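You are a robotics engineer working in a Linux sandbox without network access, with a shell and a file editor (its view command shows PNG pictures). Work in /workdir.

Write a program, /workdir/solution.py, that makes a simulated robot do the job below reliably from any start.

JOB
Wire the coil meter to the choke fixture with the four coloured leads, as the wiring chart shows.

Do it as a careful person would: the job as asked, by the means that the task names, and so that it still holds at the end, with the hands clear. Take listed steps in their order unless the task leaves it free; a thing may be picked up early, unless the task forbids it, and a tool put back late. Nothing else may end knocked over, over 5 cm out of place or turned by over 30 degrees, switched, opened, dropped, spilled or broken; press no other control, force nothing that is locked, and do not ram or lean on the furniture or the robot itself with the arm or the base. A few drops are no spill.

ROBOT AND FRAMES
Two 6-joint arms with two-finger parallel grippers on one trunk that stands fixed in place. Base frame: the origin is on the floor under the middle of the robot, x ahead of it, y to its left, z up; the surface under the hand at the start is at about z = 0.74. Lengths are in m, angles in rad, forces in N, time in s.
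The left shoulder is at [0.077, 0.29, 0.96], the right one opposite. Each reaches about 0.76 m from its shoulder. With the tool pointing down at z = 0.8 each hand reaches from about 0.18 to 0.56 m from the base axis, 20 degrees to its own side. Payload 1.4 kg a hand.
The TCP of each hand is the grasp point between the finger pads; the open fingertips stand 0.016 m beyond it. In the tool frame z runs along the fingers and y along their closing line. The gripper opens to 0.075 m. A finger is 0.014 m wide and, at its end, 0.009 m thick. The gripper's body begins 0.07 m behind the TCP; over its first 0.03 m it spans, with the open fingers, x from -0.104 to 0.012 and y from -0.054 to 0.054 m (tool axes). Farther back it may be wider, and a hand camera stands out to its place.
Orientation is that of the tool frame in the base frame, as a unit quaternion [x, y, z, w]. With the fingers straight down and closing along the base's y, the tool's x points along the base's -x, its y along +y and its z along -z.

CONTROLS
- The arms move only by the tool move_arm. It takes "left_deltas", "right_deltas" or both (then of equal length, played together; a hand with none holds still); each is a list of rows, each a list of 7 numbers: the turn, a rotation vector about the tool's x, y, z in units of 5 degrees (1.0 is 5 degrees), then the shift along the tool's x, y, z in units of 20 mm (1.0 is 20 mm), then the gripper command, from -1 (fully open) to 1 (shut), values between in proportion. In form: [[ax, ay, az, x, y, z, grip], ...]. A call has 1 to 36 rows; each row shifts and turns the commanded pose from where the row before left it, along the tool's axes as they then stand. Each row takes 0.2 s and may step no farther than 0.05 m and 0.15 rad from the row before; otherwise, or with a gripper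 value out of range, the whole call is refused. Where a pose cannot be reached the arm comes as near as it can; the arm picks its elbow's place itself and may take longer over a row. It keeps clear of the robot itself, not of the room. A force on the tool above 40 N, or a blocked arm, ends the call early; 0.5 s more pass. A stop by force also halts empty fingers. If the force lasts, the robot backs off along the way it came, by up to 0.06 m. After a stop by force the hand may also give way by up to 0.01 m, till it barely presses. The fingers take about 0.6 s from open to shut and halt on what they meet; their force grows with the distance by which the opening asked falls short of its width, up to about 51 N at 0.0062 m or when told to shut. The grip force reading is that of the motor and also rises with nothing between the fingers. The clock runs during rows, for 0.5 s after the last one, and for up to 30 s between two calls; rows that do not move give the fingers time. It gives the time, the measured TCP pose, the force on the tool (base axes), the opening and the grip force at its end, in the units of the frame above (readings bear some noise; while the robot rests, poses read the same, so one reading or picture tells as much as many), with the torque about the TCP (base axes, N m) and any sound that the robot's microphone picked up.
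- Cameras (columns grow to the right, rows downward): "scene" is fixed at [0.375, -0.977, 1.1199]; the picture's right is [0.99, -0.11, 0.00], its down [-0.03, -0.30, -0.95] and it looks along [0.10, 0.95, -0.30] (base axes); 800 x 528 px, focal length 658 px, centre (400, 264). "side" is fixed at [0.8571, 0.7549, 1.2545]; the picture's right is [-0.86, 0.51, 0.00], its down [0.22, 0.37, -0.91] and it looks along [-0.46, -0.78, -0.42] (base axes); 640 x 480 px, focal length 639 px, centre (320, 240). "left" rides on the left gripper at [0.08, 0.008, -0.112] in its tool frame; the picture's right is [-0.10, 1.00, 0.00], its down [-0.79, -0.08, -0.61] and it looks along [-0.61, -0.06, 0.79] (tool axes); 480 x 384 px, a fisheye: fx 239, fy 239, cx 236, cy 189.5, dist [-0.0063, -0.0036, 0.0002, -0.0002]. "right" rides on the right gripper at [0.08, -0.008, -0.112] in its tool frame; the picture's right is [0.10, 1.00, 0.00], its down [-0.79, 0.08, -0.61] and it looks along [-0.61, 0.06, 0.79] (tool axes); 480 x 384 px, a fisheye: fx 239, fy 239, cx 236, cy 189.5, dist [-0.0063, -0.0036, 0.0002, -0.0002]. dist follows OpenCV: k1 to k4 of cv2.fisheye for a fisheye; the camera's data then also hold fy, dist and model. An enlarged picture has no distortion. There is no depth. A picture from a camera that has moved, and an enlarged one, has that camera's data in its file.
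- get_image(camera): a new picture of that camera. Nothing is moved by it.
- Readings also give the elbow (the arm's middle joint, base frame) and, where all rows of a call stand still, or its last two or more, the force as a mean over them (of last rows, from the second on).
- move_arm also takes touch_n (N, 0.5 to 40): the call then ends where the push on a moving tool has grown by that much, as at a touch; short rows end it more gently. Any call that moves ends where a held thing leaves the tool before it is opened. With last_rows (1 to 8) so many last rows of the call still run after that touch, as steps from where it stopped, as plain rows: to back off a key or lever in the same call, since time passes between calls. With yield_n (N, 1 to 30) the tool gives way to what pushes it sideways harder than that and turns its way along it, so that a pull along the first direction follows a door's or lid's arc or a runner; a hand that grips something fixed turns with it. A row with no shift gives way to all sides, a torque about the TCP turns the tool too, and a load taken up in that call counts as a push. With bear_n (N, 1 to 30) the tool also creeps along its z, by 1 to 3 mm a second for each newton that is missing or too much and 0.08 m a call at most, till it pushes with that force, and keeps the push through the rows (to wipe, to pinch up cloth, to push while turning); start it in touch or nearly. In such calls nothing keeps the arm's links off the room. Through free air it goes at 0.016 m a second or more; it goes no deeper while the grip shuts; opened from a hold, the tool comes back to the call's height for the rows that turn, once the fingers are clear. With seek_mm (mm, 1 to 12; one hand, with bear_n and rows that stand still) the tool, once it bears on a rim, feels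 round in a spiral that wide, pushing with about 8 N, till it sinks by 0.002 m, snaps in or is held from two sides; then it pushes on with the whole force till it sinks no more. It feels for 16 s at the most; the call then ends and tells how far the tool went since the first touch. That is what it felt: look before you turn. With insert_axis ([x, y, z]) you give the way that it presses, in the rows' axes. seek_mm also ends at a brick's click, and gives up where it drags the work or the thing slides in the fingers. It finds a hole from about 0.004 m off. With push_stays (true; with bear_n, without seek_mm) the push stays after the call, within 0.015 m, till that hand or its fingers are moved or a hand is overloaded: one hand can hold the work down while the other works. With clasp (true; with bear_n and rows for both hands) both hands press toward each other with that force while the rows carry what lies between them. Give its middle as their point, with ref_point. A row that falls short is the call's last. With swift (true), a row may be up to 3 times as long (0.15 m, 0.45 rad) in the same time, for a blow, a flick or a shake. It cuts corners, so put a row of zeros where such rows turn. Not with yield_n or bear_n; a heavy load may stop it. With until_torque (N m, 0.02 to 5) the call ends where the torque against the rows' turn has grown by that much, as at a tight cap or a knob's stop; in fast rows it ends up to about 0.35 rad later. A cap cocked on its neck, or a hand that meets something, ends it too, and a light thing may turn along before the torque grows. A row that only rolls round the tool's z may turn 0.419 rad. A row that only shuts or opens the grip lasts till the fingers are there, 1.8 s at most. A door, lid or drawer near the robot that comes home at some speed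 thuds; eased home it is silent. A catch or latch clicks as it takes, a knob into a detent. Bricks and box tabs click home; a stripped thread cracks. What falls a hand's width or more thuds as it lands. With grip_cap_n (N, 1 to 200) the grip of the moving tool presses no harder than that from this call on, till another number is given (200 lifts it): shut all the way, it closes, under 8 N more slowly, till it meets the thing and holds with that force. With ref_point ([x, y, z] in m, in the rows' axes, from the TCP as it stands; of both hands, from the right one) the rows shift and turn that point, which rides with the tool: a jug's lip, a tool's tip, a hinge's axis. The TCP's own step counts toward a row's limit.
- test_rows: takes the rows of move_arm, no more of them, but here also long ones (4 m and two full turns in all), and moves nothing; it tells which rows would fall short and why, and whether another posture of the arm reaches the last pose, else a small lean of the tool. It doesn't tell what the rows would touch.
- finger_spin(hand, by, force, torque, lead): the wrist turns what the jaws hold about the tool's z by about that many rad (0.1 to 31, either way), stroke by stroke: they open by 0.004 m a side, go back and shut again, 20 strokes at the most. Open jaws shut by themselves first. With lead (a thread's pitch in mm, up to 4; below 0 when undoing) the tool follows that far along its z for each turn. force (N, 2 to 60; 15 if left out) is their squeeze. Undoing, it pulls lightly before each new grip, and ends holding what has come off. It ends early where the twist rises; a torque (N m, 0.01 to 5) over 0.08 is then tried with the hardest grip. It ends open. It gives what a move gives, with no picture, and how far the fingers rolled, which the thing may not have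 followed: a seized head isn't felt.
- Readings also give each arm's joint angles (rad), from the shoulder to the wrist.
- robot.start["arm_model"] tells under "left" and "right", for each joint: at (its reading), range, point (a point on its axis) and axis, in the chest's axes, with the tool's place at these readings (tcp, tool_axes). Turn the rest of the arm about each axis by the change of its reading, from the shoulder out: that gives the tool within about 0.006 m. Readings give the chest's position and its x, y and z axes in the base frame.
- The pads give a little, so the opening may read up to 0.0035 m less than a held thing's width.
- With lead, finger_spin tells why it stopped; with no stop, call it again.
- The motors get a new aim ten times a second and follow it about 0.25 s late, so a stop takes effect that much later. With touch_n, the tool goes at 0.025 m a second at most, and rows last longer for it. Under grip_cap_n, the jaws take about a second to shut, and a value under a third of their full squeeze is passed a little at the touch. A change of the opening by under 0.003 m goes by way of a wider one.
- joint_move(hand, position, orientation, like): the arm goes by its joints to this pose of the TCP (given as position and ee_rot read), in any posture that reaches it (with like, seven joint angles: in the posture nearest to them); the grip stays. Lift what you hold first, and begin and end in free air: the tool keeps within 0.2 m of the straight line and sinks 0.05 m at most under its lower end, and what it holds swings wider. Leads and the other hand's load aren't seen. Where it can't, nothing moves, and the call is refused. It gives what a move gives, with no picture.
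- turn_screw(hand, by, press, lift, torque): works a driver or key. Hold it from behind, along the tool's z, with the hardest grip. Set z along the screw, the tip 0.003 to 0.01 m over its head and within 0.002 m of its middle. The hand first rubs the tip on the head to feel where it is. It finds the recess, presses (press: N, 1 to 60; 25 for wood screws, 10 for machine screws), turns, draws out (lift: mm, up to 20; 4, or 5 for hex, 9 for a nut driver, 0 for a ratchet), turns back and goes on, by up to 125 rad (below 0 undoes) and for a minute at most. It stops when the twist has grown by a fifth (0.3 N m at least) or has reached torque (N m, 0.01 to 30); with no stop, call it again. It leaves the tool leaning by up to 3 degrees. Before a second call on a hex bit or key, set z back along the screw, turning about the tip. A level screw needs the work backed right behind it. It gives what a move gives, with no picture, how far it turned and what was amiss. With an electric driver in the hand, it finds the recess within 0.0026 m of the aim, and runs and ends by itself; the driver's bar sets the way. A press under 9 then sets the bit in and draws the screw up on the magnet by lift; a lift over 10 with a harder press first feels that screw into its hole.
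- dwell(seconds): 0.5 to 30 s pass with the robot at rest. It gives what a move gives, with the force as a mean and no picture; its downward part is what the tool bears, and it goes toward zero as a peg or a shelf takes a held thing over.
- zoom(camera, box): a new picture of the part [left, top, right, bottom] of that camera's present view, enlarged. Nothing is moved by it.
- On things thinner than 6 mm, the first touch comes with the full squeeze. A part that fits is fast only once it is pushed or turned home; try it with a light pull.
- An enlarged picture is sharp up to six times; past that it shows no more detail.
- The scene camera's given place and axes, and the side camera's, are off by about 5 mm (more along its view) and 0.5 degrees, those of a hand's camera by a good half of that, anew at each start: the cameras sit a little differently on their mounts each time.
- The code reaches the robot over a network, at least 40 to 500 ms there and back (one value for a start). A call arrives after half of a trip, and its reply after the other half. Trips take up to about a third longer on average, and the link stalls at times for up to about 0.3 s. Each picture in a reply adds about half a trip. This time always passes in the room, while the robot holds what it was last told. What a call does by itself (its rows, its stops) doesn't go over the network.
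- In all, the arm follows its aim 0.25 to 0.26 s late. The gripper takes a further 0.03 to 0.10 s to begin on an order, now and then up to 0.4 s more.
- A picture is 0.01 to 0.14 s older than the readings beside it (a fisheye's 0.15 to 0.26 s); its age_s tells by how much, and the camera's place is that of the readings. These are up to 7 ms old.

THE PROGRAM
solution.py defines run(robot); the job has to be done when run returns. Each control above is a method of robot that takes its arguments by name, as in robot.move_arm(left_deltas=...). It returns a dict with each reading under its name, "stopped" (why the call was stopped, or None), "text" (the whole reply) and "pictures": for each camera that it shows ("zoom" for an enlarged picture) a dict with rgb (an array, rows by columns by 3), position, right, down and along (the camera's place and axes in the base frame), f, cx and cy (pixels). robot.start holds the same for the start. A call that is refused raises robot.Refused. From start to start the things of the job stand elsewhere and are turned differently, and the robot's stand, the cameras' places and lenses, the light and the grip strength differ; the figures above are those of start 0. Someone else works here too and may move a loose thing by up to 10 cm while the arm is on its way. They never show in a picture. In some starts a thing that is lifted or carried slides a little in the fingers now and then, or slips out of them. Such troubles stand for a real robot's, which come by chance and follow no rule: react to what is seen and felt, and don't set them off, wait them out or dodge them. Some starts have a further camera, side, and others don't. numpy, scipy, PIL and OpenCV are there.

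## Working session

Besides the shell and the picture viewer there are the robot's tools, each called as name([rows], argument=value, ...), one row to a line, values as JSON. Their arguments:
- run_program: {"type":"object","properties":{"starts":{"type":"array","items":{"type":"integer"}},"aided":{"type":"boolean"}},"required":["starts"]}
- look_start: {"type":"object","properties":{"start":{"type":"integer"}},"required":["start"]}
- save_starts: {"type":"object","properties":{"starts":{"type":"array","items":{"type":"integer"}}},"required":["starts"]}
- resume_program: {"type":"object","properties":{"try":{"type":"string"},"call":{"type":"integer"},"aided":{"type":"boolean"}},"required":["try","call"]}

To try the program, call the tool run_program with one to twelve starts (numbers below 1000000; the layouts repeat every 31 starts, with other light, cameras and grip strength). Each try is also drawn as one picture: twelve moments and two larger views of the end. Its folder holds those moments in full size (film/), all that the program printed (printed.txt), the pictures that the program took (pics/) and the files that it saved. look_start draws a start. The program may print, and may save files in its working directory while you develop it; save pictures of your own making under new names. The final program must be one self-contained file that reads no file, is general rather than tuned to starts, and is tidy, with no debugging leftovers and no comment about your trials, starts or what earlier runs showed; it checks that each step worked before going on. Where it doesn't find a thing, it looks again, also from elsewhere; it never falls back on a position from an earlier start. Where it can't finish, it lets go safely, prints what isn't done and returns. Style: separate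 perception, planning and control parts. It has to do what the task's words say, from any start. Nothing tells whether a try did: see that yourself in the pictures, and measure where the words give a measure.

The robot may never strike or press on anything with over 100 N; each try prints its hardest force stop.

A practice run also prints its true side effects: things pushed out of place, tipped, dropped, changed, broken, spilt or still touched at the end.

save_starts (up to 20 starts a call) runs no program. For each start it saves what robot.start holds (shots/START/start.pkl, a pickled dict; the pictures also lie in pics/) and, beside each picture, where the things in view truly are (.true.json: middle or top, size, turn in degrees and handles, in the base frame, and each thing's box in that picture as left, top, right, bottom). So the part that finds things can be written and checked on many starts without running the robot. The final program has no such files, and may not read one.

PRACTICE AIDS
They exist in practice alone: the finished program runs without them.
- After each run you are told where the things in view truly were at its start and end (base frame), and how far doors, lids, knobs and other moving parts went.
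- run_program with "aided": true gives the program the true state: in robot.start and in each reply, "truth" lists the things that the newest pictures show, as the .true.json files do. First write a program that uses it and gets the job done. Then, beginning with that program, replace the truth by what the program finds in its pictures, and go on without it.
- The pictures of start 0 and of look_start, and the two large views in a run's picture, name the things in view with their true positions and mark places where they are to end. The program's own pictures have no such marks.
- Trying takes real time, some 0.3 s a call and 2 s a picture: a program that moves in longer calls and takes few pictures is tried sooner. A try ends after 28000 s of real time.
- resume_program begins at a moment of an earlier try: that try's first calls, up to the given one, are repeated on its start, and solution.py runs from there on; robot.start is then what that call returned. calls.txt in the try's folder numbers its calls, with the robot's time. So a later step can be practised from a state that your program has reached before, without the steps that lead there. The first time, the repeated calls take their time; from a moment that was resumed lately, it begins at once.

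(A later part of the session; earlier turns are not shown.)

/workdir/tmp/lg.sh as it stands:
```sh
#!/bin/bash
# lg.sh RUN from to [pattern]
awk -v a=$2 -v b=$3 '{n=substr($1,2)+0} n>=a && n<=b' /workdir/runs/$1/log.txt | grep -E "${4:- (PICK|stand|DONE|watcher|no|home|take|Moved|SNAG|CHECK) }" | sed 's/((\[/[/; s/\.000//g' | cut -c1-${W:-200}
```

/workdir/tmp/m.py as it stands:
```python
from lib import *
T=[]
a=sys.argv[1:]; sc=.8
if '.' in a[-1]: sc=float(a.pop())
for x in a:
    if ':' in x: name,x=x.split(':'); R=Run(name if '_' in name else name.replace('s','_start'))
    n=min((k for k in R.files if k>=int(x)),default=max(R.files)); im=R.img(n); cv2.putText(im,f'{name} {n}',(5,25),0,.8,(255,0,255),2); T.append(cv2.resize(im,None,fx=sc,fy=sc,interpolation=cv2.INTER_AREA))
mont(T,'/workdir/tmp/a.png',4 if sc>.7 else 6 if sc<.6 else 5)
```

```bash
cd /workdir; awk '{n=substr($1,2)+0; if(n>=376 && n<=535) print}' runs/036_start133/log.txt | grep -vE " (sight|observe|box|watcher|go_to_see|noticed) " | cut -c1-230
```

```text
#376 607s play right 14 [0.225 -0.497 0.990] strain 2.8 F (-0.300 0.900 -0.500) w 0.026 
#377 611s play left 15 [0.334 0.161 0.845] strain 1.523 F (0.400 0.400 0.900) w 0.026 
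#381 615s play left 4 [0.335 0.194 0.843] strain 1.125 F (0.200 -0.600 -0.500) w 0.026 
#383 615s END blue meter 2 2
#383 615s PICK blue left [0.335 0.139 0.744] -176.1 24  regrip ([0.334 0.093 0.746] 180.0) (([0.345 0.163 0.748] -114.0 85) ([0.329 0.144 0.747] -84.0 90))
#384 619s play left 9 [0.328 0.141 0.796] strain 3.0 F (0.200 1.400 0.700) w 0.019 
#385 619s take False 0.416 3.8 41.4 0.311 [0.335 0.138 0.743] 0.033 (([0.345 0.163 0.748] -114.0 85) ([0.329 0.144 0.747] -84.0 90))
#386 621s play left 4 [0.329 0.137 0.768] strain 2.1 F (-0.600 1.000 0.400) w 0.019 
#387 621s take False 1.060 0.256 14.3 0.345 [0.334 0.138 0.743] 0.150 (([0.345 0.163 0.748] -114.0 85) ([0.329 0.144 0.747] -84.0 90))
#388 623s play left 4 [0.330 0.135 0.755] strain 4.2 F (1.000 -0.900 1.000) w 0.019 
#389 624s play left 2 [0.330 0.135 0.754] strain 6.3 F (-2.1 1.600 5.4) w 0.019 
#390 624s take True 0.392 1.914 0.498 0.852 [0.336 0.138 0.743] 0.007 (([0.346 0.164 0.747] -114.0 86) ([0.330 0.143 0.746] -84.0 90))
#391 625s play left 2 [0.330 0.136 0.754] strain 1.858 F (-0.500 -0.300 0.600) w 0.011 
#392 627s play left 5 [0.327 0.138 0.818] strain 4.2 F (0.100 0.300 -0.300) w 0.011 
#393 629s play left 5 [0.335 0.131 0.877] strain 2.1 F (-0.500 1.100 -0.600) w 0.011 
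#394 630s play left 5 [0.383 0.095 0.868] strain 6.0 F (-0.800 0.400 0.000) w 0.011 
#395 632s play left 5 [0.386 0.094 0.803] strain 2.9 F (-1.300 0.300 0.200) w 0.011 
#396 634s play left 5 [0.331 0.094 0.768] strain 3.9 F (0.300 0.700 -0.400) w 0.011 
#397 635s play left 4 [0.325 0.093 0.755] strain 3.2 F (-0.200 0.600 -0.200) w 0.011 
#398 636s play left 3 [0.326 0.093 0.754] strain 3.8 F (-0.700 0.400 4.2) w 0.011 
#399 637s play left 1 [0.326 0.093 0.754] strain 3.5 F (-1.500 0.500 2.4) w 0.012 
#400 642s play left 20 [0.331 0.093 0.754] strain 6.5 F (-1.100 1.000 2.2) w 0.012 
#401 643s play left 1 [0.331 0.093 0.754] strain 6.7 F (-0.400 0.200 2.6) w 0.011 
#402 644s play left 2 [0.330 0.093 0.754] strain 1.079 F (-1.900 0.000 0.000) w 0.011 
#402 644s REGRIP 11.4 [-0.002 0.000 0.001]
#403 646s play left 5 [0.325 0.094 0.819] strain 5.7 F (-0.200 0.300 -1.600) w 0.011 
#404 648s play left 5 [0.327 0.094 0.886] strain 4.2 F (-0.500 0.000 -0.900) w 0.011 
#405 649s play left 5 [0.359 0.067 0.900] strain 5.2 F (-0.300 0.100 -0.300) w 0.011 
#406 651s play left 6 [0.411 0.020 0.904] strain 6.4 F (-1.900 1.600 -0.900) w 0.011 
#407 653s play left 6 [0.458 -0.033 0.921] strain 4.8 F (0.600 -1.000 -0.400) w 0.011 
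#408 655s play left 7 [0.457 -0.036 0.851] strain 6.0 F (-1.700 2.6 -0.400) w 0.011 
#409 659s play right 16 [0.362 -0.307 1.014] strain 2.2 F (1.100 -0.500 0.500) w 0.026 
#411 659s stand blue meter tip [-2.2 -3.3 36.7] lean [-28.5 0.1] held [2.8 0.2 -4.6] 29.3 (([0.397 -0.010 0.760] -76.0 42) ([0.463 -0.027 0.848] -136.0 31))
#412 663s play left 7 [0.461 -0.032 0.826] strain 2.3 F (-0.400 -0.900 0.500) w 0.011 
#414 663s stand blue meter tip [1.0 1.4 11.6] lean [-28.3 -0.1] held [2.7 0.3 -4.7] 29.7 (([0.395 -0.009 0.759] -57.0 46) ([0.467 -0.023 0.823] -135.0 31))
#415 666s play left 6 [0.459 -0.034 0.818] strain 1.285 F (-0.600 -0.200 -0.400) w 0.011 
#417 666s stand blue meter tip [0.1 -0.6 3.4] lean [-27.8 -0.2] held [2.8 0.6 -4.9] 29.0 (([0.395 -0.009 0.759] -57.0 46) ([0.465 -0.025 0.814] -135.0 31))
#418 670s play left 8 [0.460 -0.032 0.812] strain 20.9 F (-1.200 1.800 3.3) w 0.011 
#419 671s play left 1 [0.459 -0.033 0.812] strain 20.7 F (-0.800 1.700 4.0) w 0.012 
#420 673s play left 7 [0.442 -0.028 0.810] strain 42.0 F (1.200 -0.600 2.3) w 0.012 
#421 674s play left 1 [0.442 -0.028 0.810] strain 42.1 F (2.3 -1.000 3.1) w 0.011 
#422 675s play left 4 [0.444 -0.027 0.811] strain 2.7 F (-0.700 0.300 -0.400) w 0.011 
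#424 675s stand blue meter tip [0.7 0.8 -4.9] lean [10.8 -0.0] held [4.6 0.3 -7.8] -11.1 (([0.395 -0.009 0.759] -54.0 46) ([0.449 -0.020 0.809] -139.0 9))
#425 681s play left 19 [0.445 -0.027 0.809] strain 2.6 F (-2.6 2.3 1.800) w 0.011 
#427 681s stand blue meter tip [2.6 0.5 -6.4] lean [17.7 0.2] held [6.3 -0.1 -7.8] -17.7 (([0.395 -0.009 0.759] -54.0 46) ([0.449 -0.020 0.807] -139.0 9))
#428 687s play left 18 [0.445 -0.027 0.809] strain 3.6 F (-1.900 -1.000 2.7) w 0.011 
#431 691s play right 6 [0.293 -0.270 1.015] strain 1.614 F (1.100 -0.200 1.300) w 0.026 
#434 694s play right 5 [0.247 -0.233 1.013] strain 1.470 F (0.500 -1.100 0.000) w 0.026 
#436 694s stand blue meter tip [2.7 0.4 -6.3] lean [18.1 0.7] held [6.3 -0.2 -7.9] -17.7 (([0.395 -0.009 0.759] -55.0 46) ([0.449 -0.020 0.806] -138.0 10))
#437 700s play left 18 [0.443 -0.028 0.809] strain 3.3 F (-3.3 2.0 3.6) w 0.011 
#439 700s stand blue meter tip [2.6 0.3 -6.0] lean [18.5 1.1] held [6.4 -0.4 -8.1] -17.7 (([0.395 -0.009 0.759] -55.0 46) ([0.449 -0.020 0.806] -138.0 10))
#440 706s play left 19 [0.443 -0.028 0.809] strain 3.9 F (-3.1 2.2 3.5) w 0.011 
#442 706s stand blue meter tip [2.8 0.4 -6.0] lean [18.9 1.6] held [6.3 -0.4 -8.0] -17.7 (([0.395 -0.009 0.759] -55.0 46) ([0.449 -0.020 0.806] -138.0 10))
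#443 712s play left 19 [0.443 -0.028 0.809] strain 4.0 F (-1.700 2.5 3.0) w 0.011 
#445 712s no sighting meter 45
#445 712s stand blue meter tip [2.9 0.5 -6.3] lean [19.5 1.9] held [6.3 -0.4 -7.9] -17.7 (([0.395 -0.009 0.759] -55.0 46) ([0.449 -0.020 0.806] -137.0 11))
#446 718s play left 19 [0.442 -0.028 0.809] strain 3.6 F (-2.7 1.200 3.2) w 0.011 
#448 718s no sighting meter 43
#448 718s stand blue meter tip [2.9 0.6 -6.4] lean [19.8 2.1] held [6.3 -0.4 -7.8] -17.7 (([0.395 -0.009 0.759] -56.0 46) ([0.449 -0.020 0.806] -137.0 11))
#449 725s play left 19 [0.442 -0.028 0.808] strain 3.4 F (-3.2 2.3 2.7) w 0.011 
#451 725s no sighting meter 42
#451 725s stand blue meter tip [3.1 0.7 -6.5] lean [20.3 2.2] held [6.2 -0.4 -7.7] -17.7 (([0.395 -0.009 0.759] -56.0 46) ([0.448 -0.020 0.806] -137.0 12))
#452 731s play left 19 [0.442 -0.029 0.808] strain 3.4 F (-2.8 1.600 3.4) w 0.011 
#454 731s no sighting meter 41
#454 731s stand blue meter tip [3.0 0.7 -6.4] lean [20.7 2.5] held [6.3 -0.4 -7.7] -17.7 (([0.395 -0.009 0.759] -57.0 46) ([0.448 -0.020 0.806] -136.0 12))
#455 737s play left 19 [0.442 -0.029 0.808] strain 3.6 F (-2.4 1.200 3.3) w 0.011 
#457 737s no sighting meter 46
#457 737s stand blue meter tip [3.0 0.8 -6.3] lean [21.1 2.7] held [6.3 -0.4 -7.8] -17.7 (([0.395 -0.009 0.759] -57.0 46) ([0.448 -0.020 0.806] -136.0 12))
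#458 743s play left 19 [0.442 -0.029 0.808] strain 3.5 F (-1.900 0.800 2.7) w 0.011 
#460 743s no sighting meter 45
#460 743s stand blue meter tip [2.9 0.9 -6.3] lean [21.5 2.9] held [6.3 -0.3 -7.8] -17.7 (([0.395 -0.009 0.759] -58.0 46) ([0.448 -0.020 0.806] -135.0 13))
#461 749s play left 19 [0.442 -0.029 0.808] strain 3.6 F (-2.6 1.400 3.3) w 0.011 
#463 749s no sighting meter 47
#463 749s stand blue meter tip [2.8 0.8 -6.0] lean [21.9 3.0] held [6.4 -0.4 -8.2] -17.7 (([0.395 -0.009 0.759] -58.0 46) ([0.448 -0.020 0.806] -135.0 13))
#464 755s play left 19 [0.442 -0.029 0.808] strain 3.9 F (-3.0 1.100 3.5) w 0.011 
#466 755s no sighting meter 46
#466 755s stand blue meter tip [3.1 1.1 -6.6] lean [22.3 3.4] held [6.2 -0.3 -7.6] -17.7 (([0.395 -0.009 0.759] -58.0 46) ([0.448 -0.020 0.806] -134.0 14))
#467 761s play left 19 [0.441 -0.029 0.808] strain 3.2 F (-3.2 1.500 2.7) w 0.011 
#469 761s no sighting meter 46
#469 761s stand blue meter tip [3.1 1.4 -6.8] lean [22.8 3.7] held [6.1 -0.3 -7.4] -17.7 (([0.395 -0.009 0.759] -58.0 46) ([0.448 -0.020 0.806] -133.0 14))
#470 767s play left 19 [0.441 -0.029 0.808] strain 3.0 F (-1.600 1.200 2.2) w 0.011 
#472 767s no sighting meter 47
#472 767s stand blue meter tip [3.2 1.5 -6.8] lean [23.2 4.0] held [6.2 -0.3 -7.4] -17.7 (([0.395 -0.009 0.759] -58.0 46) ([0.447 -0.020 0.806] -133.0 15))
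#473 773s play left 19 [0.441 -0.029 0.807] strain 3.1 F (-3.2 1.500 2.0) w 0.011 
#474 774s play left 5 [0.443 -0.033 0.837] strain 3.8 F (0.700 0.100 -0.400) w 0.011 
#475 778s play right 13 [0.227 -0.497 0.990] strain 2.5 F (-0.500 0.600 0.400) w 0.026 
#476 780s play left 6 [0.442 -0.029 0.903] strain 6.3 F (-0.500 0.100 -0.100) w 0.011 
#477 782s play left 6 [0.448 -0.007 0.930] strain 3.1 F (-3.3 2.0 -1.700) w 0.011 
#478 784s play left 7 [0.454 0.070 0.900] strain 2.7 F (-2.6 1.700 -0.700) w 0.011 
#479 786s play left 8 [0.449 0.144 0.897] strain 3.3 F (-1.400 -0.600 -1.200) w 0.011 
#480 788s play left 6 [0.434 0.161 0.853] strain 1.005 F (0.700 -0.300 0.400) w 0.011 
#481 790s play left 5 [0.406 0.150 0.792] strain 0.680 F (1.100 -0.400 1.100) w 0.011 
#482 791s play left 5 [0.357 0.100 0.765] strain 2.8 F (1.100 0.400 -0.100) w 0.011 
#483 792s play left 4 [0.358 0.098 0.761] strain 6.6 F (-1.200 1.800 2.8) w 0.011 
#484 794s play left 2 [0.357 0.098 0.761] strain 1.043 F (0.200 0.900 1.800) w 0.026 
#485 795s play left 4 [0.352 0.099 0.790] strain 5.4 F (-0.500 0.300 0.100) w 0.026 
#486 799s play left 17 [0.390 0.027 0.926] strain 1.092 F (-0.100 0.000 -0.100) w 0.026 
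#488 802s play left 6 [0.357 0.095 0.842] strain 5.5 F (-0.300 0.400 0.100) w 0.026 
#491 802s END blue meter 2 1
#491 802s DRAW blue None
#491 802s PICK blue left [0.366 0.023 0.747] -164.9 24   ([0.334 0.363 0.746] 180.0) (([0.359 0.032 0.751] 109.0 66) ([0.413 0.121 0.747] 139.0 90))
#492 807s play left 9 [0.360 0.024 0.798] strain 2.4 F (-0.300 0.600 0.500) w 0.030 
#493 807s take False 1.193 1.129 37.7 11.9 [0.367 0.026 0.749] 3.8 (([0.359 0.032 0.751] 109.0 66) ([0.413 0.121 0.747] 139.0 90))
#494 809s play left 6 [0.361 0.024 0.777] strain 1.447 F (0.100 0.600 0.800) w 0.030 
#495 809s take False 2.3 0.793 16.9 3.5 [0.365 0.025 0.749] 7.7 (([0.359 0.032 0.751] 109.0 66) ([0.413 0.121 0.747] 139.0 90))
#496 811s play left 5 [0.360 0.022 0.758] strain 0.863 F (-0.600 0.700 0.100) w 0.030 
#497 812s play left 3 [0.360 0.022 0.756] strain 2.1 F (0.500 -1.500 3.2) w 0.030 
#498 812s take True 0.361 0.266 2.9 1.042 [0.365 0.025 0.748] 8.0 (([0.359 0.032 0.751] 109.0 66) ([0.413 0.121 0.747] 139.0 90))
#499 814s play left 2 [0.361 0.022 0.757] strain 1.326 F (-1.500 0.200 0.200) w 0.011 
#500 815s play right 2 [0.228 -0.500 0.990] strain 0.840 F (-0.300 0.800 -0.300) w 0.026 
#501 816s play left 5 [0.359 0.025 0.810] strain 6.6 F (-0.800 -0.300 -0.500) w 0.011 
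#501 816s TUG 6.6 [0.359 0.025 0.810] [-0.800 -0.300 -0.500] 11.2
#501 816s HELPER [-0.002 -0.099 0.000] [0.000 -0.300 0.100]
#502 820s play left 13 [0.345 0.018 0.867] strain 3.4 F (0.500 -0.400 -0.600) w 0.011 
#502 820s TUG 3.4 [0.345 0.018 0.867] [0.500 -0.400 -0.600] 11.2
#502 820s HELPER [0.101 -0.210 0.102] [-0.200 0.000 -0.700]
#503 822s play left 7 [0.341 0.019 0.919] strain 5.6 F (-2.0 2.2 -2.0) w 0.011 
#503 822s TUG 5.6 [0.341 0.019 0.919] [-2.0 2.2 -2.0] 11.2
#503 822s HELPER [0.099 -0.309 0.103] [-0.800 0.400 -0.300]
#504 824s play left 6 [0.342 0.018 0.978] strain 4.9 F (1.300 -1.300 -0.400) w 0.011 
#504 824s TUG 4.9 [0.342 0.018 0.978] [1.3 -1.3 -0.4] 11.2
#504 824s HELPER [0.100 -0.311 0.203] [-0.9 1.3 1.1]
#505 826s play left 6 [0.342 0.019 1.041] strain 3.7 F (-0.400 0.900 -1.300) w 0.011 
#505 826s TUG 3.7 [0.342 0.019 1.041] [-0.4 0.9 -1.3] 11.2
#505 826s HELPER [0.103 -0.407 0.188] [-1.0 1.3 -0.1]
#506 827s play left 6 [0.342 0.017 1.099] strain 1.600 F (2.3 -1.400 2.7) w 0.011 
#506 827s TUG 1.600 [0.342 0.017 1.099] [2.3 -1.4 2.7] 11.2
#506 827s HELPER [0.103 -0.407 0.188] [0.000 0.300 -1.100]
#507 829s play left 6 [0.343 0.017 1.158] strain 5.1 F (0.100 0.000 0.300) w 0.011 
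#507 829s TUG 5.1 [0.343 0.017 1.158] [0.100 0.000 0.300] 11.2
#507 829s HELPER [0.102 -0.508 0.289] [1.100 0.800 -1.100]
#508 831s play left 5 [0.342 0.015 1.212] strain 8.4 F (-0.500 0.600 -1.200) w 0.011 
#508 831s TUG 8.4 [0.342 0.015 1.212] [-0.500 0.600 -1.200] 11.2
#508 831s HELPER [0.102 -0.508 0.289] [-0.300 0.500 0.300]
#509 833s play left 5 [0.343 0.016 1.270] strain 9.7 F (-1.900 1.500 -5.2) w 0.011 
#509 833s TUG 9.7 [0.343 0.016 1.270] [-1.9 1.5 -5.2] 11.2
#509 833s HELPER [0.102 -0.508 0.289] [-0.900 1.000 0.700]
#510 834s play left 5 [0.3 0.0 1.3] strain 30.9 F (0.900 -0.100 -5.0) w 0.011 
#510 834s TUG 30.9 [0.3 0.0 1.3] [0.9 -0.1 -5.0] 11.2
#510 834s HELPER [0.102 -0.610 0.489] [-0.800 0.500 -1.000]
#511 836s play left 5 [0.3 0.1 1.3] strain 45.2 F (1.500 -1.100 -4.5) w 0.011 
#511 836s TUG 45.2 [0.3 0.1 1.3] [1.5 -1.1 -4.5] 11.2
#511 836s HELPER [0.102 -0.610 0.489] [-0.800 0.400 1.000]
#512 838s play left 5 [0.3 0.1 1.3] strain 67.6 F (2.2 -3.0 -7.3) w 0.011 
#512 838s TUG 67.6 [0.3 0.1 1.3] [2.2 -3.0 -7.3] 11.2
#512 838s HELPER [0.199 -0.616 0.490] [0.300 0.200 0.400]
#513 839s play left 5 [0.4 0.1 1.3] strain 95.6 F (2.7 -3.7 -7.1) w 0.011 
#513 839s TUG 95.6 [0.4 0.1 1.3] [2.7 -3.7 -7.1] 11.2
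#513 839s HELPER [0.197 -0.715 0.490] [-1.000 0.500 -0.400]
#514 841s play left 5 [0.4 0.2 1.3] strain 128.1 F (0.300 -1.400 -1.500) w 0.011 (stops so far: 1 stopped in row 5 (left hand): the arm was blocked; the commanded pose is now the measured one)
#514 841s TUG 3.4 [0.4 0.2 1.3] [0.3 -1.4 -1.5] 11.2
#514 841s SNAG 3.4 [0.4 0.2 1.3]
#515 843s play left 6 [0.4 0.2 1.4] strain 65.8 F (1.500 -2.9 -16.2) w 0.011 (stops so far: 1)
#516 845s play left 6 [0.3 0.1 1.4] strain 54.8 F (1.800 -3.9 -6.6) w 0.011 (stops so far: 1)
#517 847s play left 6 [0.3 0.1 1.4] strain 12.2 F (0.600 1.000 -4.8) w 0.011 (stops so far: 1)
#518 849s play left 6 [0.4 0.0 1.3] strain 22.0 F (-2.0 2.0 -5.3) w 0.011 (stops so far: 1)
#519 850s play left 6 [0.358 0.019 1.243] strain 28.5 F (0.000 -0.500 1.300) w 0.011 (stops so far: 1)
#520 852s play left 7 [0.365 0.014 1.153] strain 31.6 F (-1.300 0.400 -0.400) w 0.011 (stops so far: 1)
#521 855s play left 7 [0.372 0.010 1.062] strain 39.2 F (0.000 -1.400 1.100) w 0.011 (stops so far: 1)
#522 857s play left 7 [0.378 0.006 0.975] strain 47.3 F (-0.100 -0.800 1.100) w 0.011 (stops so far: 1)
#523 860s play left 13 [0.398 0.006 0.875] strain 52.6 F (-0.500 1.800 -1.300) w 0.011 (stops so far: 1)
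#524 862s play left 10 [0.416 -0.000 0.803] strain 74.8 F (-1.600 -0.100 7.0) w 0.011 (stops so far: 1)
#525 864s play right 5 [0.227 -0.500 1.030] strain 1.542 F (0.300 0.900 -1.100) w 0.026 (stops so far: 1)
#526 866s play left 5 [0.457 -0.018 0.833] strain 50.0 F (-1.800 -0.300 -0.400) w 0.026 (stops so far: 1)
#527 868s play left 7 [0.501 -0.030 0.903] strain 57.2 F (1.200 -1.000 0.900) w 0.026 (stops so far: 1)
#528 871s play left 12 [0.391 0.027 0.922] strain 5.5 F (1.700 -0.600 1.200) w 0.026 (stops so far: 1)
#530 876s play left 17 [0.229 0.499 0.987] strain 4.2 F (0.900 1.000 -0.600) w 0.026 (stops so far: 1)
#531 881s play right 21 [0.398 -0.004 0.841] strain 5.4 F (-1.400 -0.600 -0.300) w 0.075 (stops so far: 1)
#533 881s END blue meter 2 0
#533 881s DRAW blue None
#533 881s PICK blue left [0.455 -0.001 0.797] 133.2 12   ([0.334 0.363 0.746] 180.0) (([0.455 0.012 0.795] 43.0 90) ([0.402 0.017 0.750] 117.0 70))
#534 888s play right 21 [0.227 -0.502 0.990] strain 2.7 F (1.000 -0.800 -0.100) w 0.075 (stops so far: 1)
#535 893s play left 21 [0.455 -0.000 0.858] strain 10.6 F (3.4 -2.6 -0.100) w 0.030 (stops so far: 1)
```

```bash
cd /workdir/tmp; python m.py 036s133:377 379 382 386 410 430 460 480 484 490 530 532 0.8
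```

```text
(no output)
```

View /workdir/tmp/a.png

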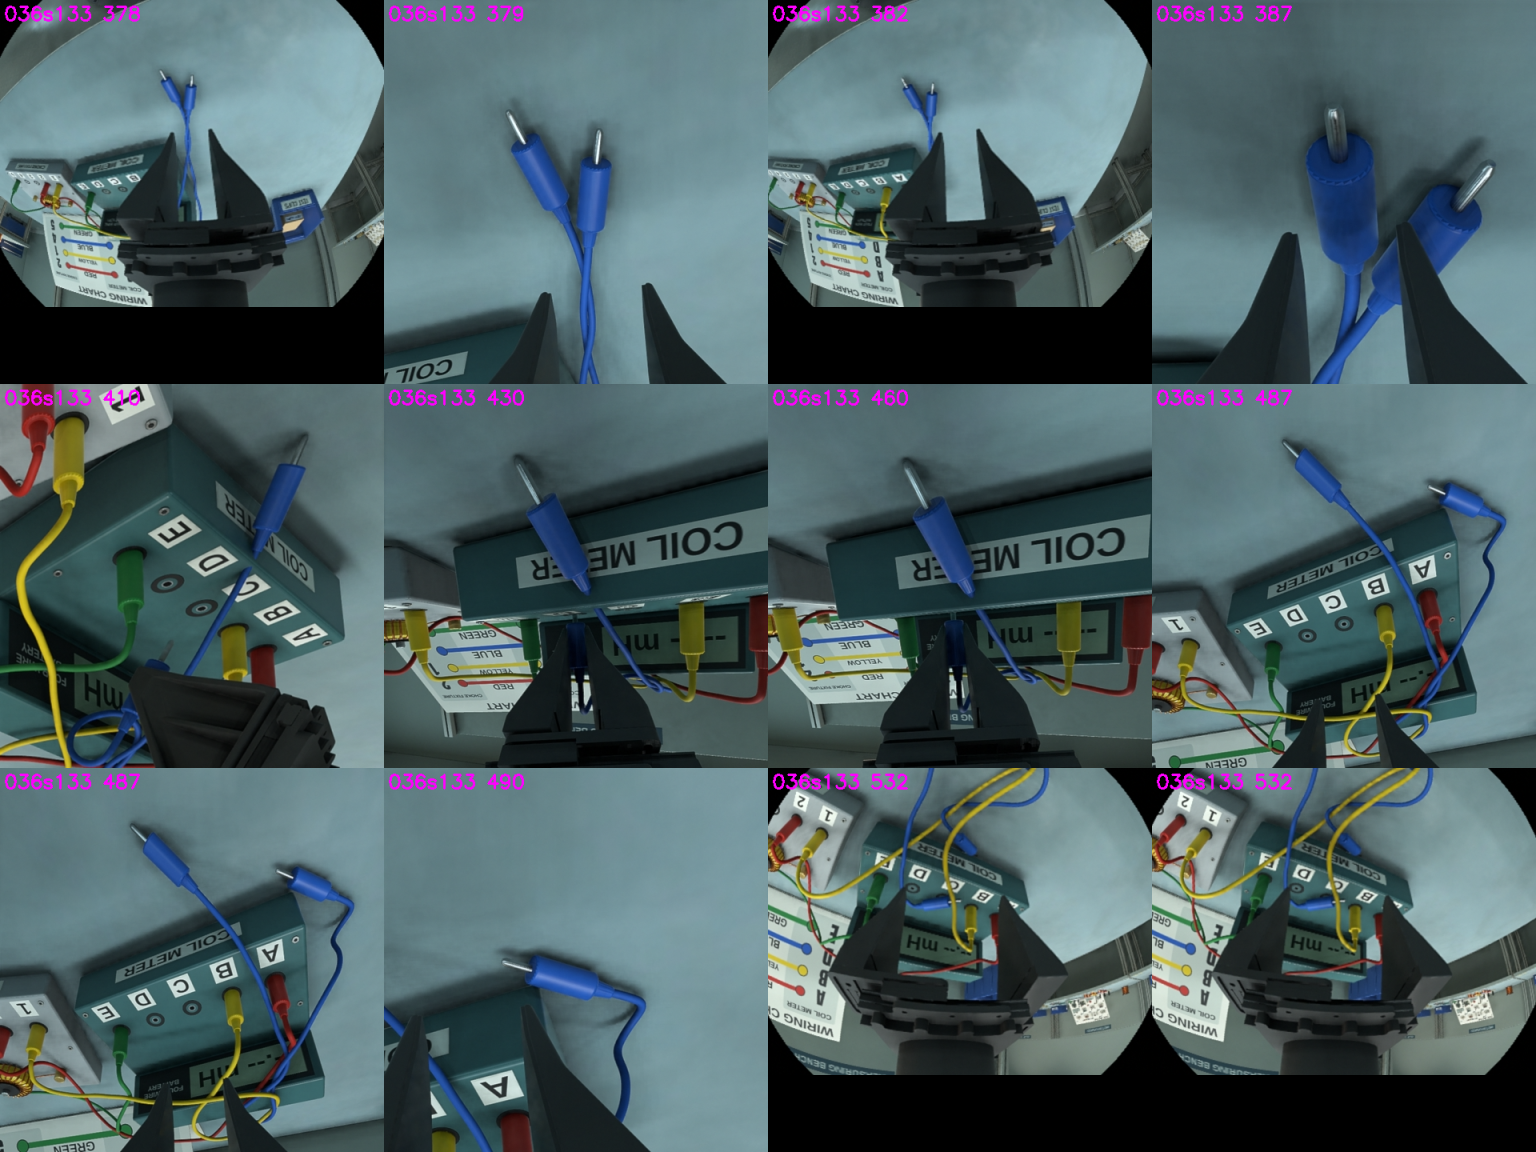

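```bash
cd /workdir; W=200 tmp/lg.sh 036_start144 0 1200 " (PICK|DONE|SNAG|DRAW|EDGE|UNPLUG|NOPICK|caught|DRAG|SPREAD|PULL) " | head -120;  grep -nE "play .*(stopped|block|reach|force)" runs/036_start144/log.txt | cut -c1-220 | head -12; cd tmp; python m.py 036s142:190 200 218 234 236 262 265 267 306 310 338 342 0.8
```

```text
#24 41s caught {'blue': array([0.424, 0.164, 0.74 ]), 'red': array([ 0.392, -0.26 ,  0.74 ])} [-0.223 -0.630 0.393]
#29 48s PICK yellow left [0.394 0.359 0.747] -173.9 -12   None [0.389 0.393 0.746] -84.0 90) ([0.393 0.349 0.746] -84.0 90))
#74 115s DONE yellow meter -0.032 [0.410 0.377 0.747] -135.0 90) ([0.454 0.101 0.801] -91.0 2))
#78 122s PICK yellow left [0.424 0.368 0.746] 134.4 -32   None [0.421 0.364 0.747] -136.0 90) ([0.453 0.101 0.801] -91.0 2))
#120 186s DONE yellow fixture -0.250 [0.387 -0.090 0.786] -165.0 2) ([0.453 0.101 0.801] -91.0 1))
#124 194s PICK green right [0.335 -0.437 0.744] -176.7 -32   None [0.324 -0.437 0.746] -88.0 90) ([0.326 -0.481 0.746] -88.0 90))
#158 247s DONE green fixture -0.518 [0.376 -0.234 0.787] -90.0 0) ([0.340 -0.492 0.747] 143.0 90))
#162 254s PICK green right [0.351 -0.490 0.745] -126.4 -32   None [0.376 -0.234 0.787] -90.0 0) ([0.340 -0.492 0.747] 143.0 90))
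#207 322s DONE green meter 0.060 [0.376 -0.234 0.787] -90.0 1) ([0.454 -0.007 0.800] 68.0 2))
#211 329s DRAW blue [0.424 0.164 0.740]
#211 329s PICK blue left [0.316 0.185 0.746] 167.3 24   ([0.336 0.429 0.746] 180.0) [0.326 0.228 0.746] -103.0 90) ([0.316 0.185 0.747] -103.0 90))
#259 408s EDGE blue [0 0 0] [0.336 0.369 0.740] 1 [0.361 0.388 0.747] -68.0 90) ([0.337 0.427 0.865] -99.0 177))
#270 429s PICK blue left [0.361 0.400 0.744] -155.0 -32   None [0.360 0.386 0.747] -68.0 90) ([0.324 0.421 0.746] -79.0 90))
#282 442s PICK blue left [0.355 0.382 0.746] -152.1 -32   None [0.354 0.372 0.747] -65.0 90) ([0.323 0.369 0.747] -45.0 90))
#335 521s DONE blue meter -0.435 [0.459 0.038 0.800] -113.0 1) ([0.499 0.039 0.794] 76.0 90))
#343 534s DRAG blue [0.493 0.064 0.796] [0.545 0.008 0.746] 0.060))
#343 534s SPREAD blue
#343 534s NOPICK blue fixture [0.459 0.038 0.800] -113.0 1) ([0.499 0.039 0.794] 76.0 90))
#343 534s UNPLUG blue meter [0.459 0.038 0.800] -113.0 1) ([0.499 0.039 0.794] 76.0 90))
#354 560s PULL 11.0 4.2 [3.9 1.8 -4.8] 0.011
#355 567s PULL 13.2 26.0 [0.700 0.200 0] 0.011
#397 634s EDGE blue [0 0 0] [0.336 -0.441 0.740] 1 [0.303 -0.501 0.856] -107.0 68) ([0.282 -0.492 0.828] 51.0 14))
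#414 670s PICK blue right [0.321 -0.507 0.745] -173.3 -32   None [0.304 -0.504 0.747] -85.0 90) ([0.273 -0.522 0.753] 52.0 62))
#427 686s PICK blue right [0.340 -0.511 0.746] -156.2 34  regrip ([0.366 -0.531 0.746] 180.0) [0.330 -0.486 0.747] -89.0 90) ([0.325 -0.506 0.756] 66.0 54))
#438 707s DRAG blue [0.341 -0.510 0.746] [0.398 -0.531 0.747] 0.090) ([0.431 -0.531 0.747] 0.105) ([0.442 -0.542 0.747] 0.120) ([0.401 -0.576 0.747] 0.135) ([0.464 -0.566 0.747] 0.150) ([0.413 -0.605 
#438 707s PICK blue right [0.398 -0.531 0.747] 78.0 0   ([0.450 -0.588 0.746] 105.0) [0.330 -0.486 0.747] -89.0 90) ([0.325 -0.506 0.756] 66.0 54))
#456 732s PICK blue right [0.402 -0.533 0.745] 66.1 -32   None [0.378 -0.493 0.747] -129.0 86) ([0.395 -0.526 0.750] 106.0 70))
#480 765s PICK blue right [0.401 -0.524 0.745] 13.3 -12   None [0.377 -0.490 0.748] -127.0 83) ([0.390 -0.517 0.748] 120.0 83))
#540 857s DONE blue meter -0.101 [0.493 -0.265 0.747] -168.0 90) ([0.459 0.038 0.800] 168.0 1))
#548 873s DRAG blue [0.499 -0.269 0.745] ()
#548 873s SPREAD blue
#548 873s NOPICK blue fixture [0.493 -0.265 0.747] -168.0 90) ([0.459 0.038 0.800] 168.0 0))
#548 873s UNPLUG blue meter [0.493 -0.265 0.747] -168.0 90) ([0.459 0.038 0.800] 168.0 0))
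#559 895s PULL 11.0 22.6 [0 -0.200 0] 0.011
#599 958s EDGE blue [0 0 0] [0.336 0.369 0.740] 1 [0.437 0.302 0.747] 15.0 90) ([0.336 0.424 0.856] -151.0 67))
#610 975s PICK blue left [0.431 0.317 0.747] -73.7 -32   None [0.437 0.302 0.747] 15.0 90) ([0.338 0.417 0.748] -94.0 84))
#651 1039s DONE blue meter 0.656 [0.460 0.038 0.800] -163.0 4) ([0.451 0.349 0.747] 41.0 90))
#655 1047s PICK blue left [0.450 0.357 0.745] 131.6 -32   None [0.460 0.038 0.800] -162.0 2) ([0.451 0.348 0.747] 41.0 90))
#671 1070s PICK blue left [0.453 0.358 0.746] 146.5 -12   None [0.459 0.038 0.800] -162.0 1) ([0.451 0.349 0.747] 55.0 90))
#694 1107s PICK blue left [0.372 -0.009 0.746] -129.7 12  regrip ([0.321 -0.051 0.746] -135.0) [0.459 0.039 0.800] -156.0 1) ([0.367 -0.017 0.747] 139.0 90))
#705 1131s PICK blue right [0.374 -0.006 0.745] -130.5 12  regrip ([0.336 -0.021 0.746] -150.0) [0.459 0.039 0.800] -156.0 1) ([0.367 -0.017 0.747] 139.0 90))
#717 1151s DRAG blue [0.374 -0.007 0.745] [0.412 0.043 0.747] 0.060) ([0.416 0.055 0.746] 0.075) ([0.421 0.068 0.746] 0.090) ([0.428 0.082 0.746] 0.105) ([0.438 0.093 0.746] 0.120) ([0.449 0.103 0.746
#717 1151s SPREAD blue
#717 1151s PICK blue left [0.374 -0.007 0.745] -130.6 24  regrip ([0.336 -0.021 0.746] -135.0) [0.459 0.039 0.800] -156.0 1) ([0.367 -0.017 0.747] 139.0 90))
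#765 1222s DONE blue fixture None [0.459 0.038 0.800] -156.0 0) ([0.382 -0.199 0.793] 131.0 8))
#769 1231s DRAW red [0.392 -0.260 0.740]
#769 1231s PICK red right [0.292 -0.335 0.744] -141.0 24   ([0.336 -0.501 0.746] 180.0) [0.286 -0.339 0.747] -52.0 90) ([0.313 -0.374 0.747] -52.0 90))
#817 1310s EDGE red [0 0 0] [0.336 -0.441 0.740] 1 [0.325 -0.503 0.868] -101.0 176) ([0.289 -0.409 0.747] -119.0 90))
#831 1334s PICK red right [0.300 -0.414 0.745] 151.5 -32   None [0.308 -0.499 0.746] -114.0 90) ([0.289 -0.407 0.747] -119.0 90))
#866 1388s DONE red fixture -0.490 [0.362 -0.445 0.747] -139.0 90) ([0.355 -0.132 0.786] -125.0 0))
#870 1396s PICK red right [0.364 -0.446 0.746] -47.9 0 rev  ([0.366 -0.441 0.746] -135.0) [0.362 -0.445 0.747] -139.0 90) ([0.355 -0.132 0.786] -125.0 0))
#887 1421s PICK red right [0.367 -0.433 0.745] -73.4 -12   None [0.363 -0.434 0.747] -164.0 90) ([0.355 -0.132 0.786] -125.0 0))
#965 1543s DONE red meter 0.047 [0.471 0.146 0.800] 149.0 2) ([0.355 -0.132 0.786] -123.0 0))
#1060 1748s DONE blue fixture 1.304 [0.459 0.038 0.800] -159.0 0) ([0.358 -0.205 0.787] 121.0 4))
1365:#688 1095s play left 6 [0.362 -0.134 0.878] strain 15.1 F (0.500 0.800 -0.500) w 0.000 (heard: thud stopped in row 6 (left hand): the held thing left the tool; the commanded pose is now the measured one)
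1853:#962 1540s play right 53 [0.463 0.145 0.811] strain 2.3 F (-1.400 -1.400 1.900) w 0.011 (heard: snap stops so far: 1 stopped in row 26 (right hand): the arm was blocked; the commanded pose is now the measured one)
```

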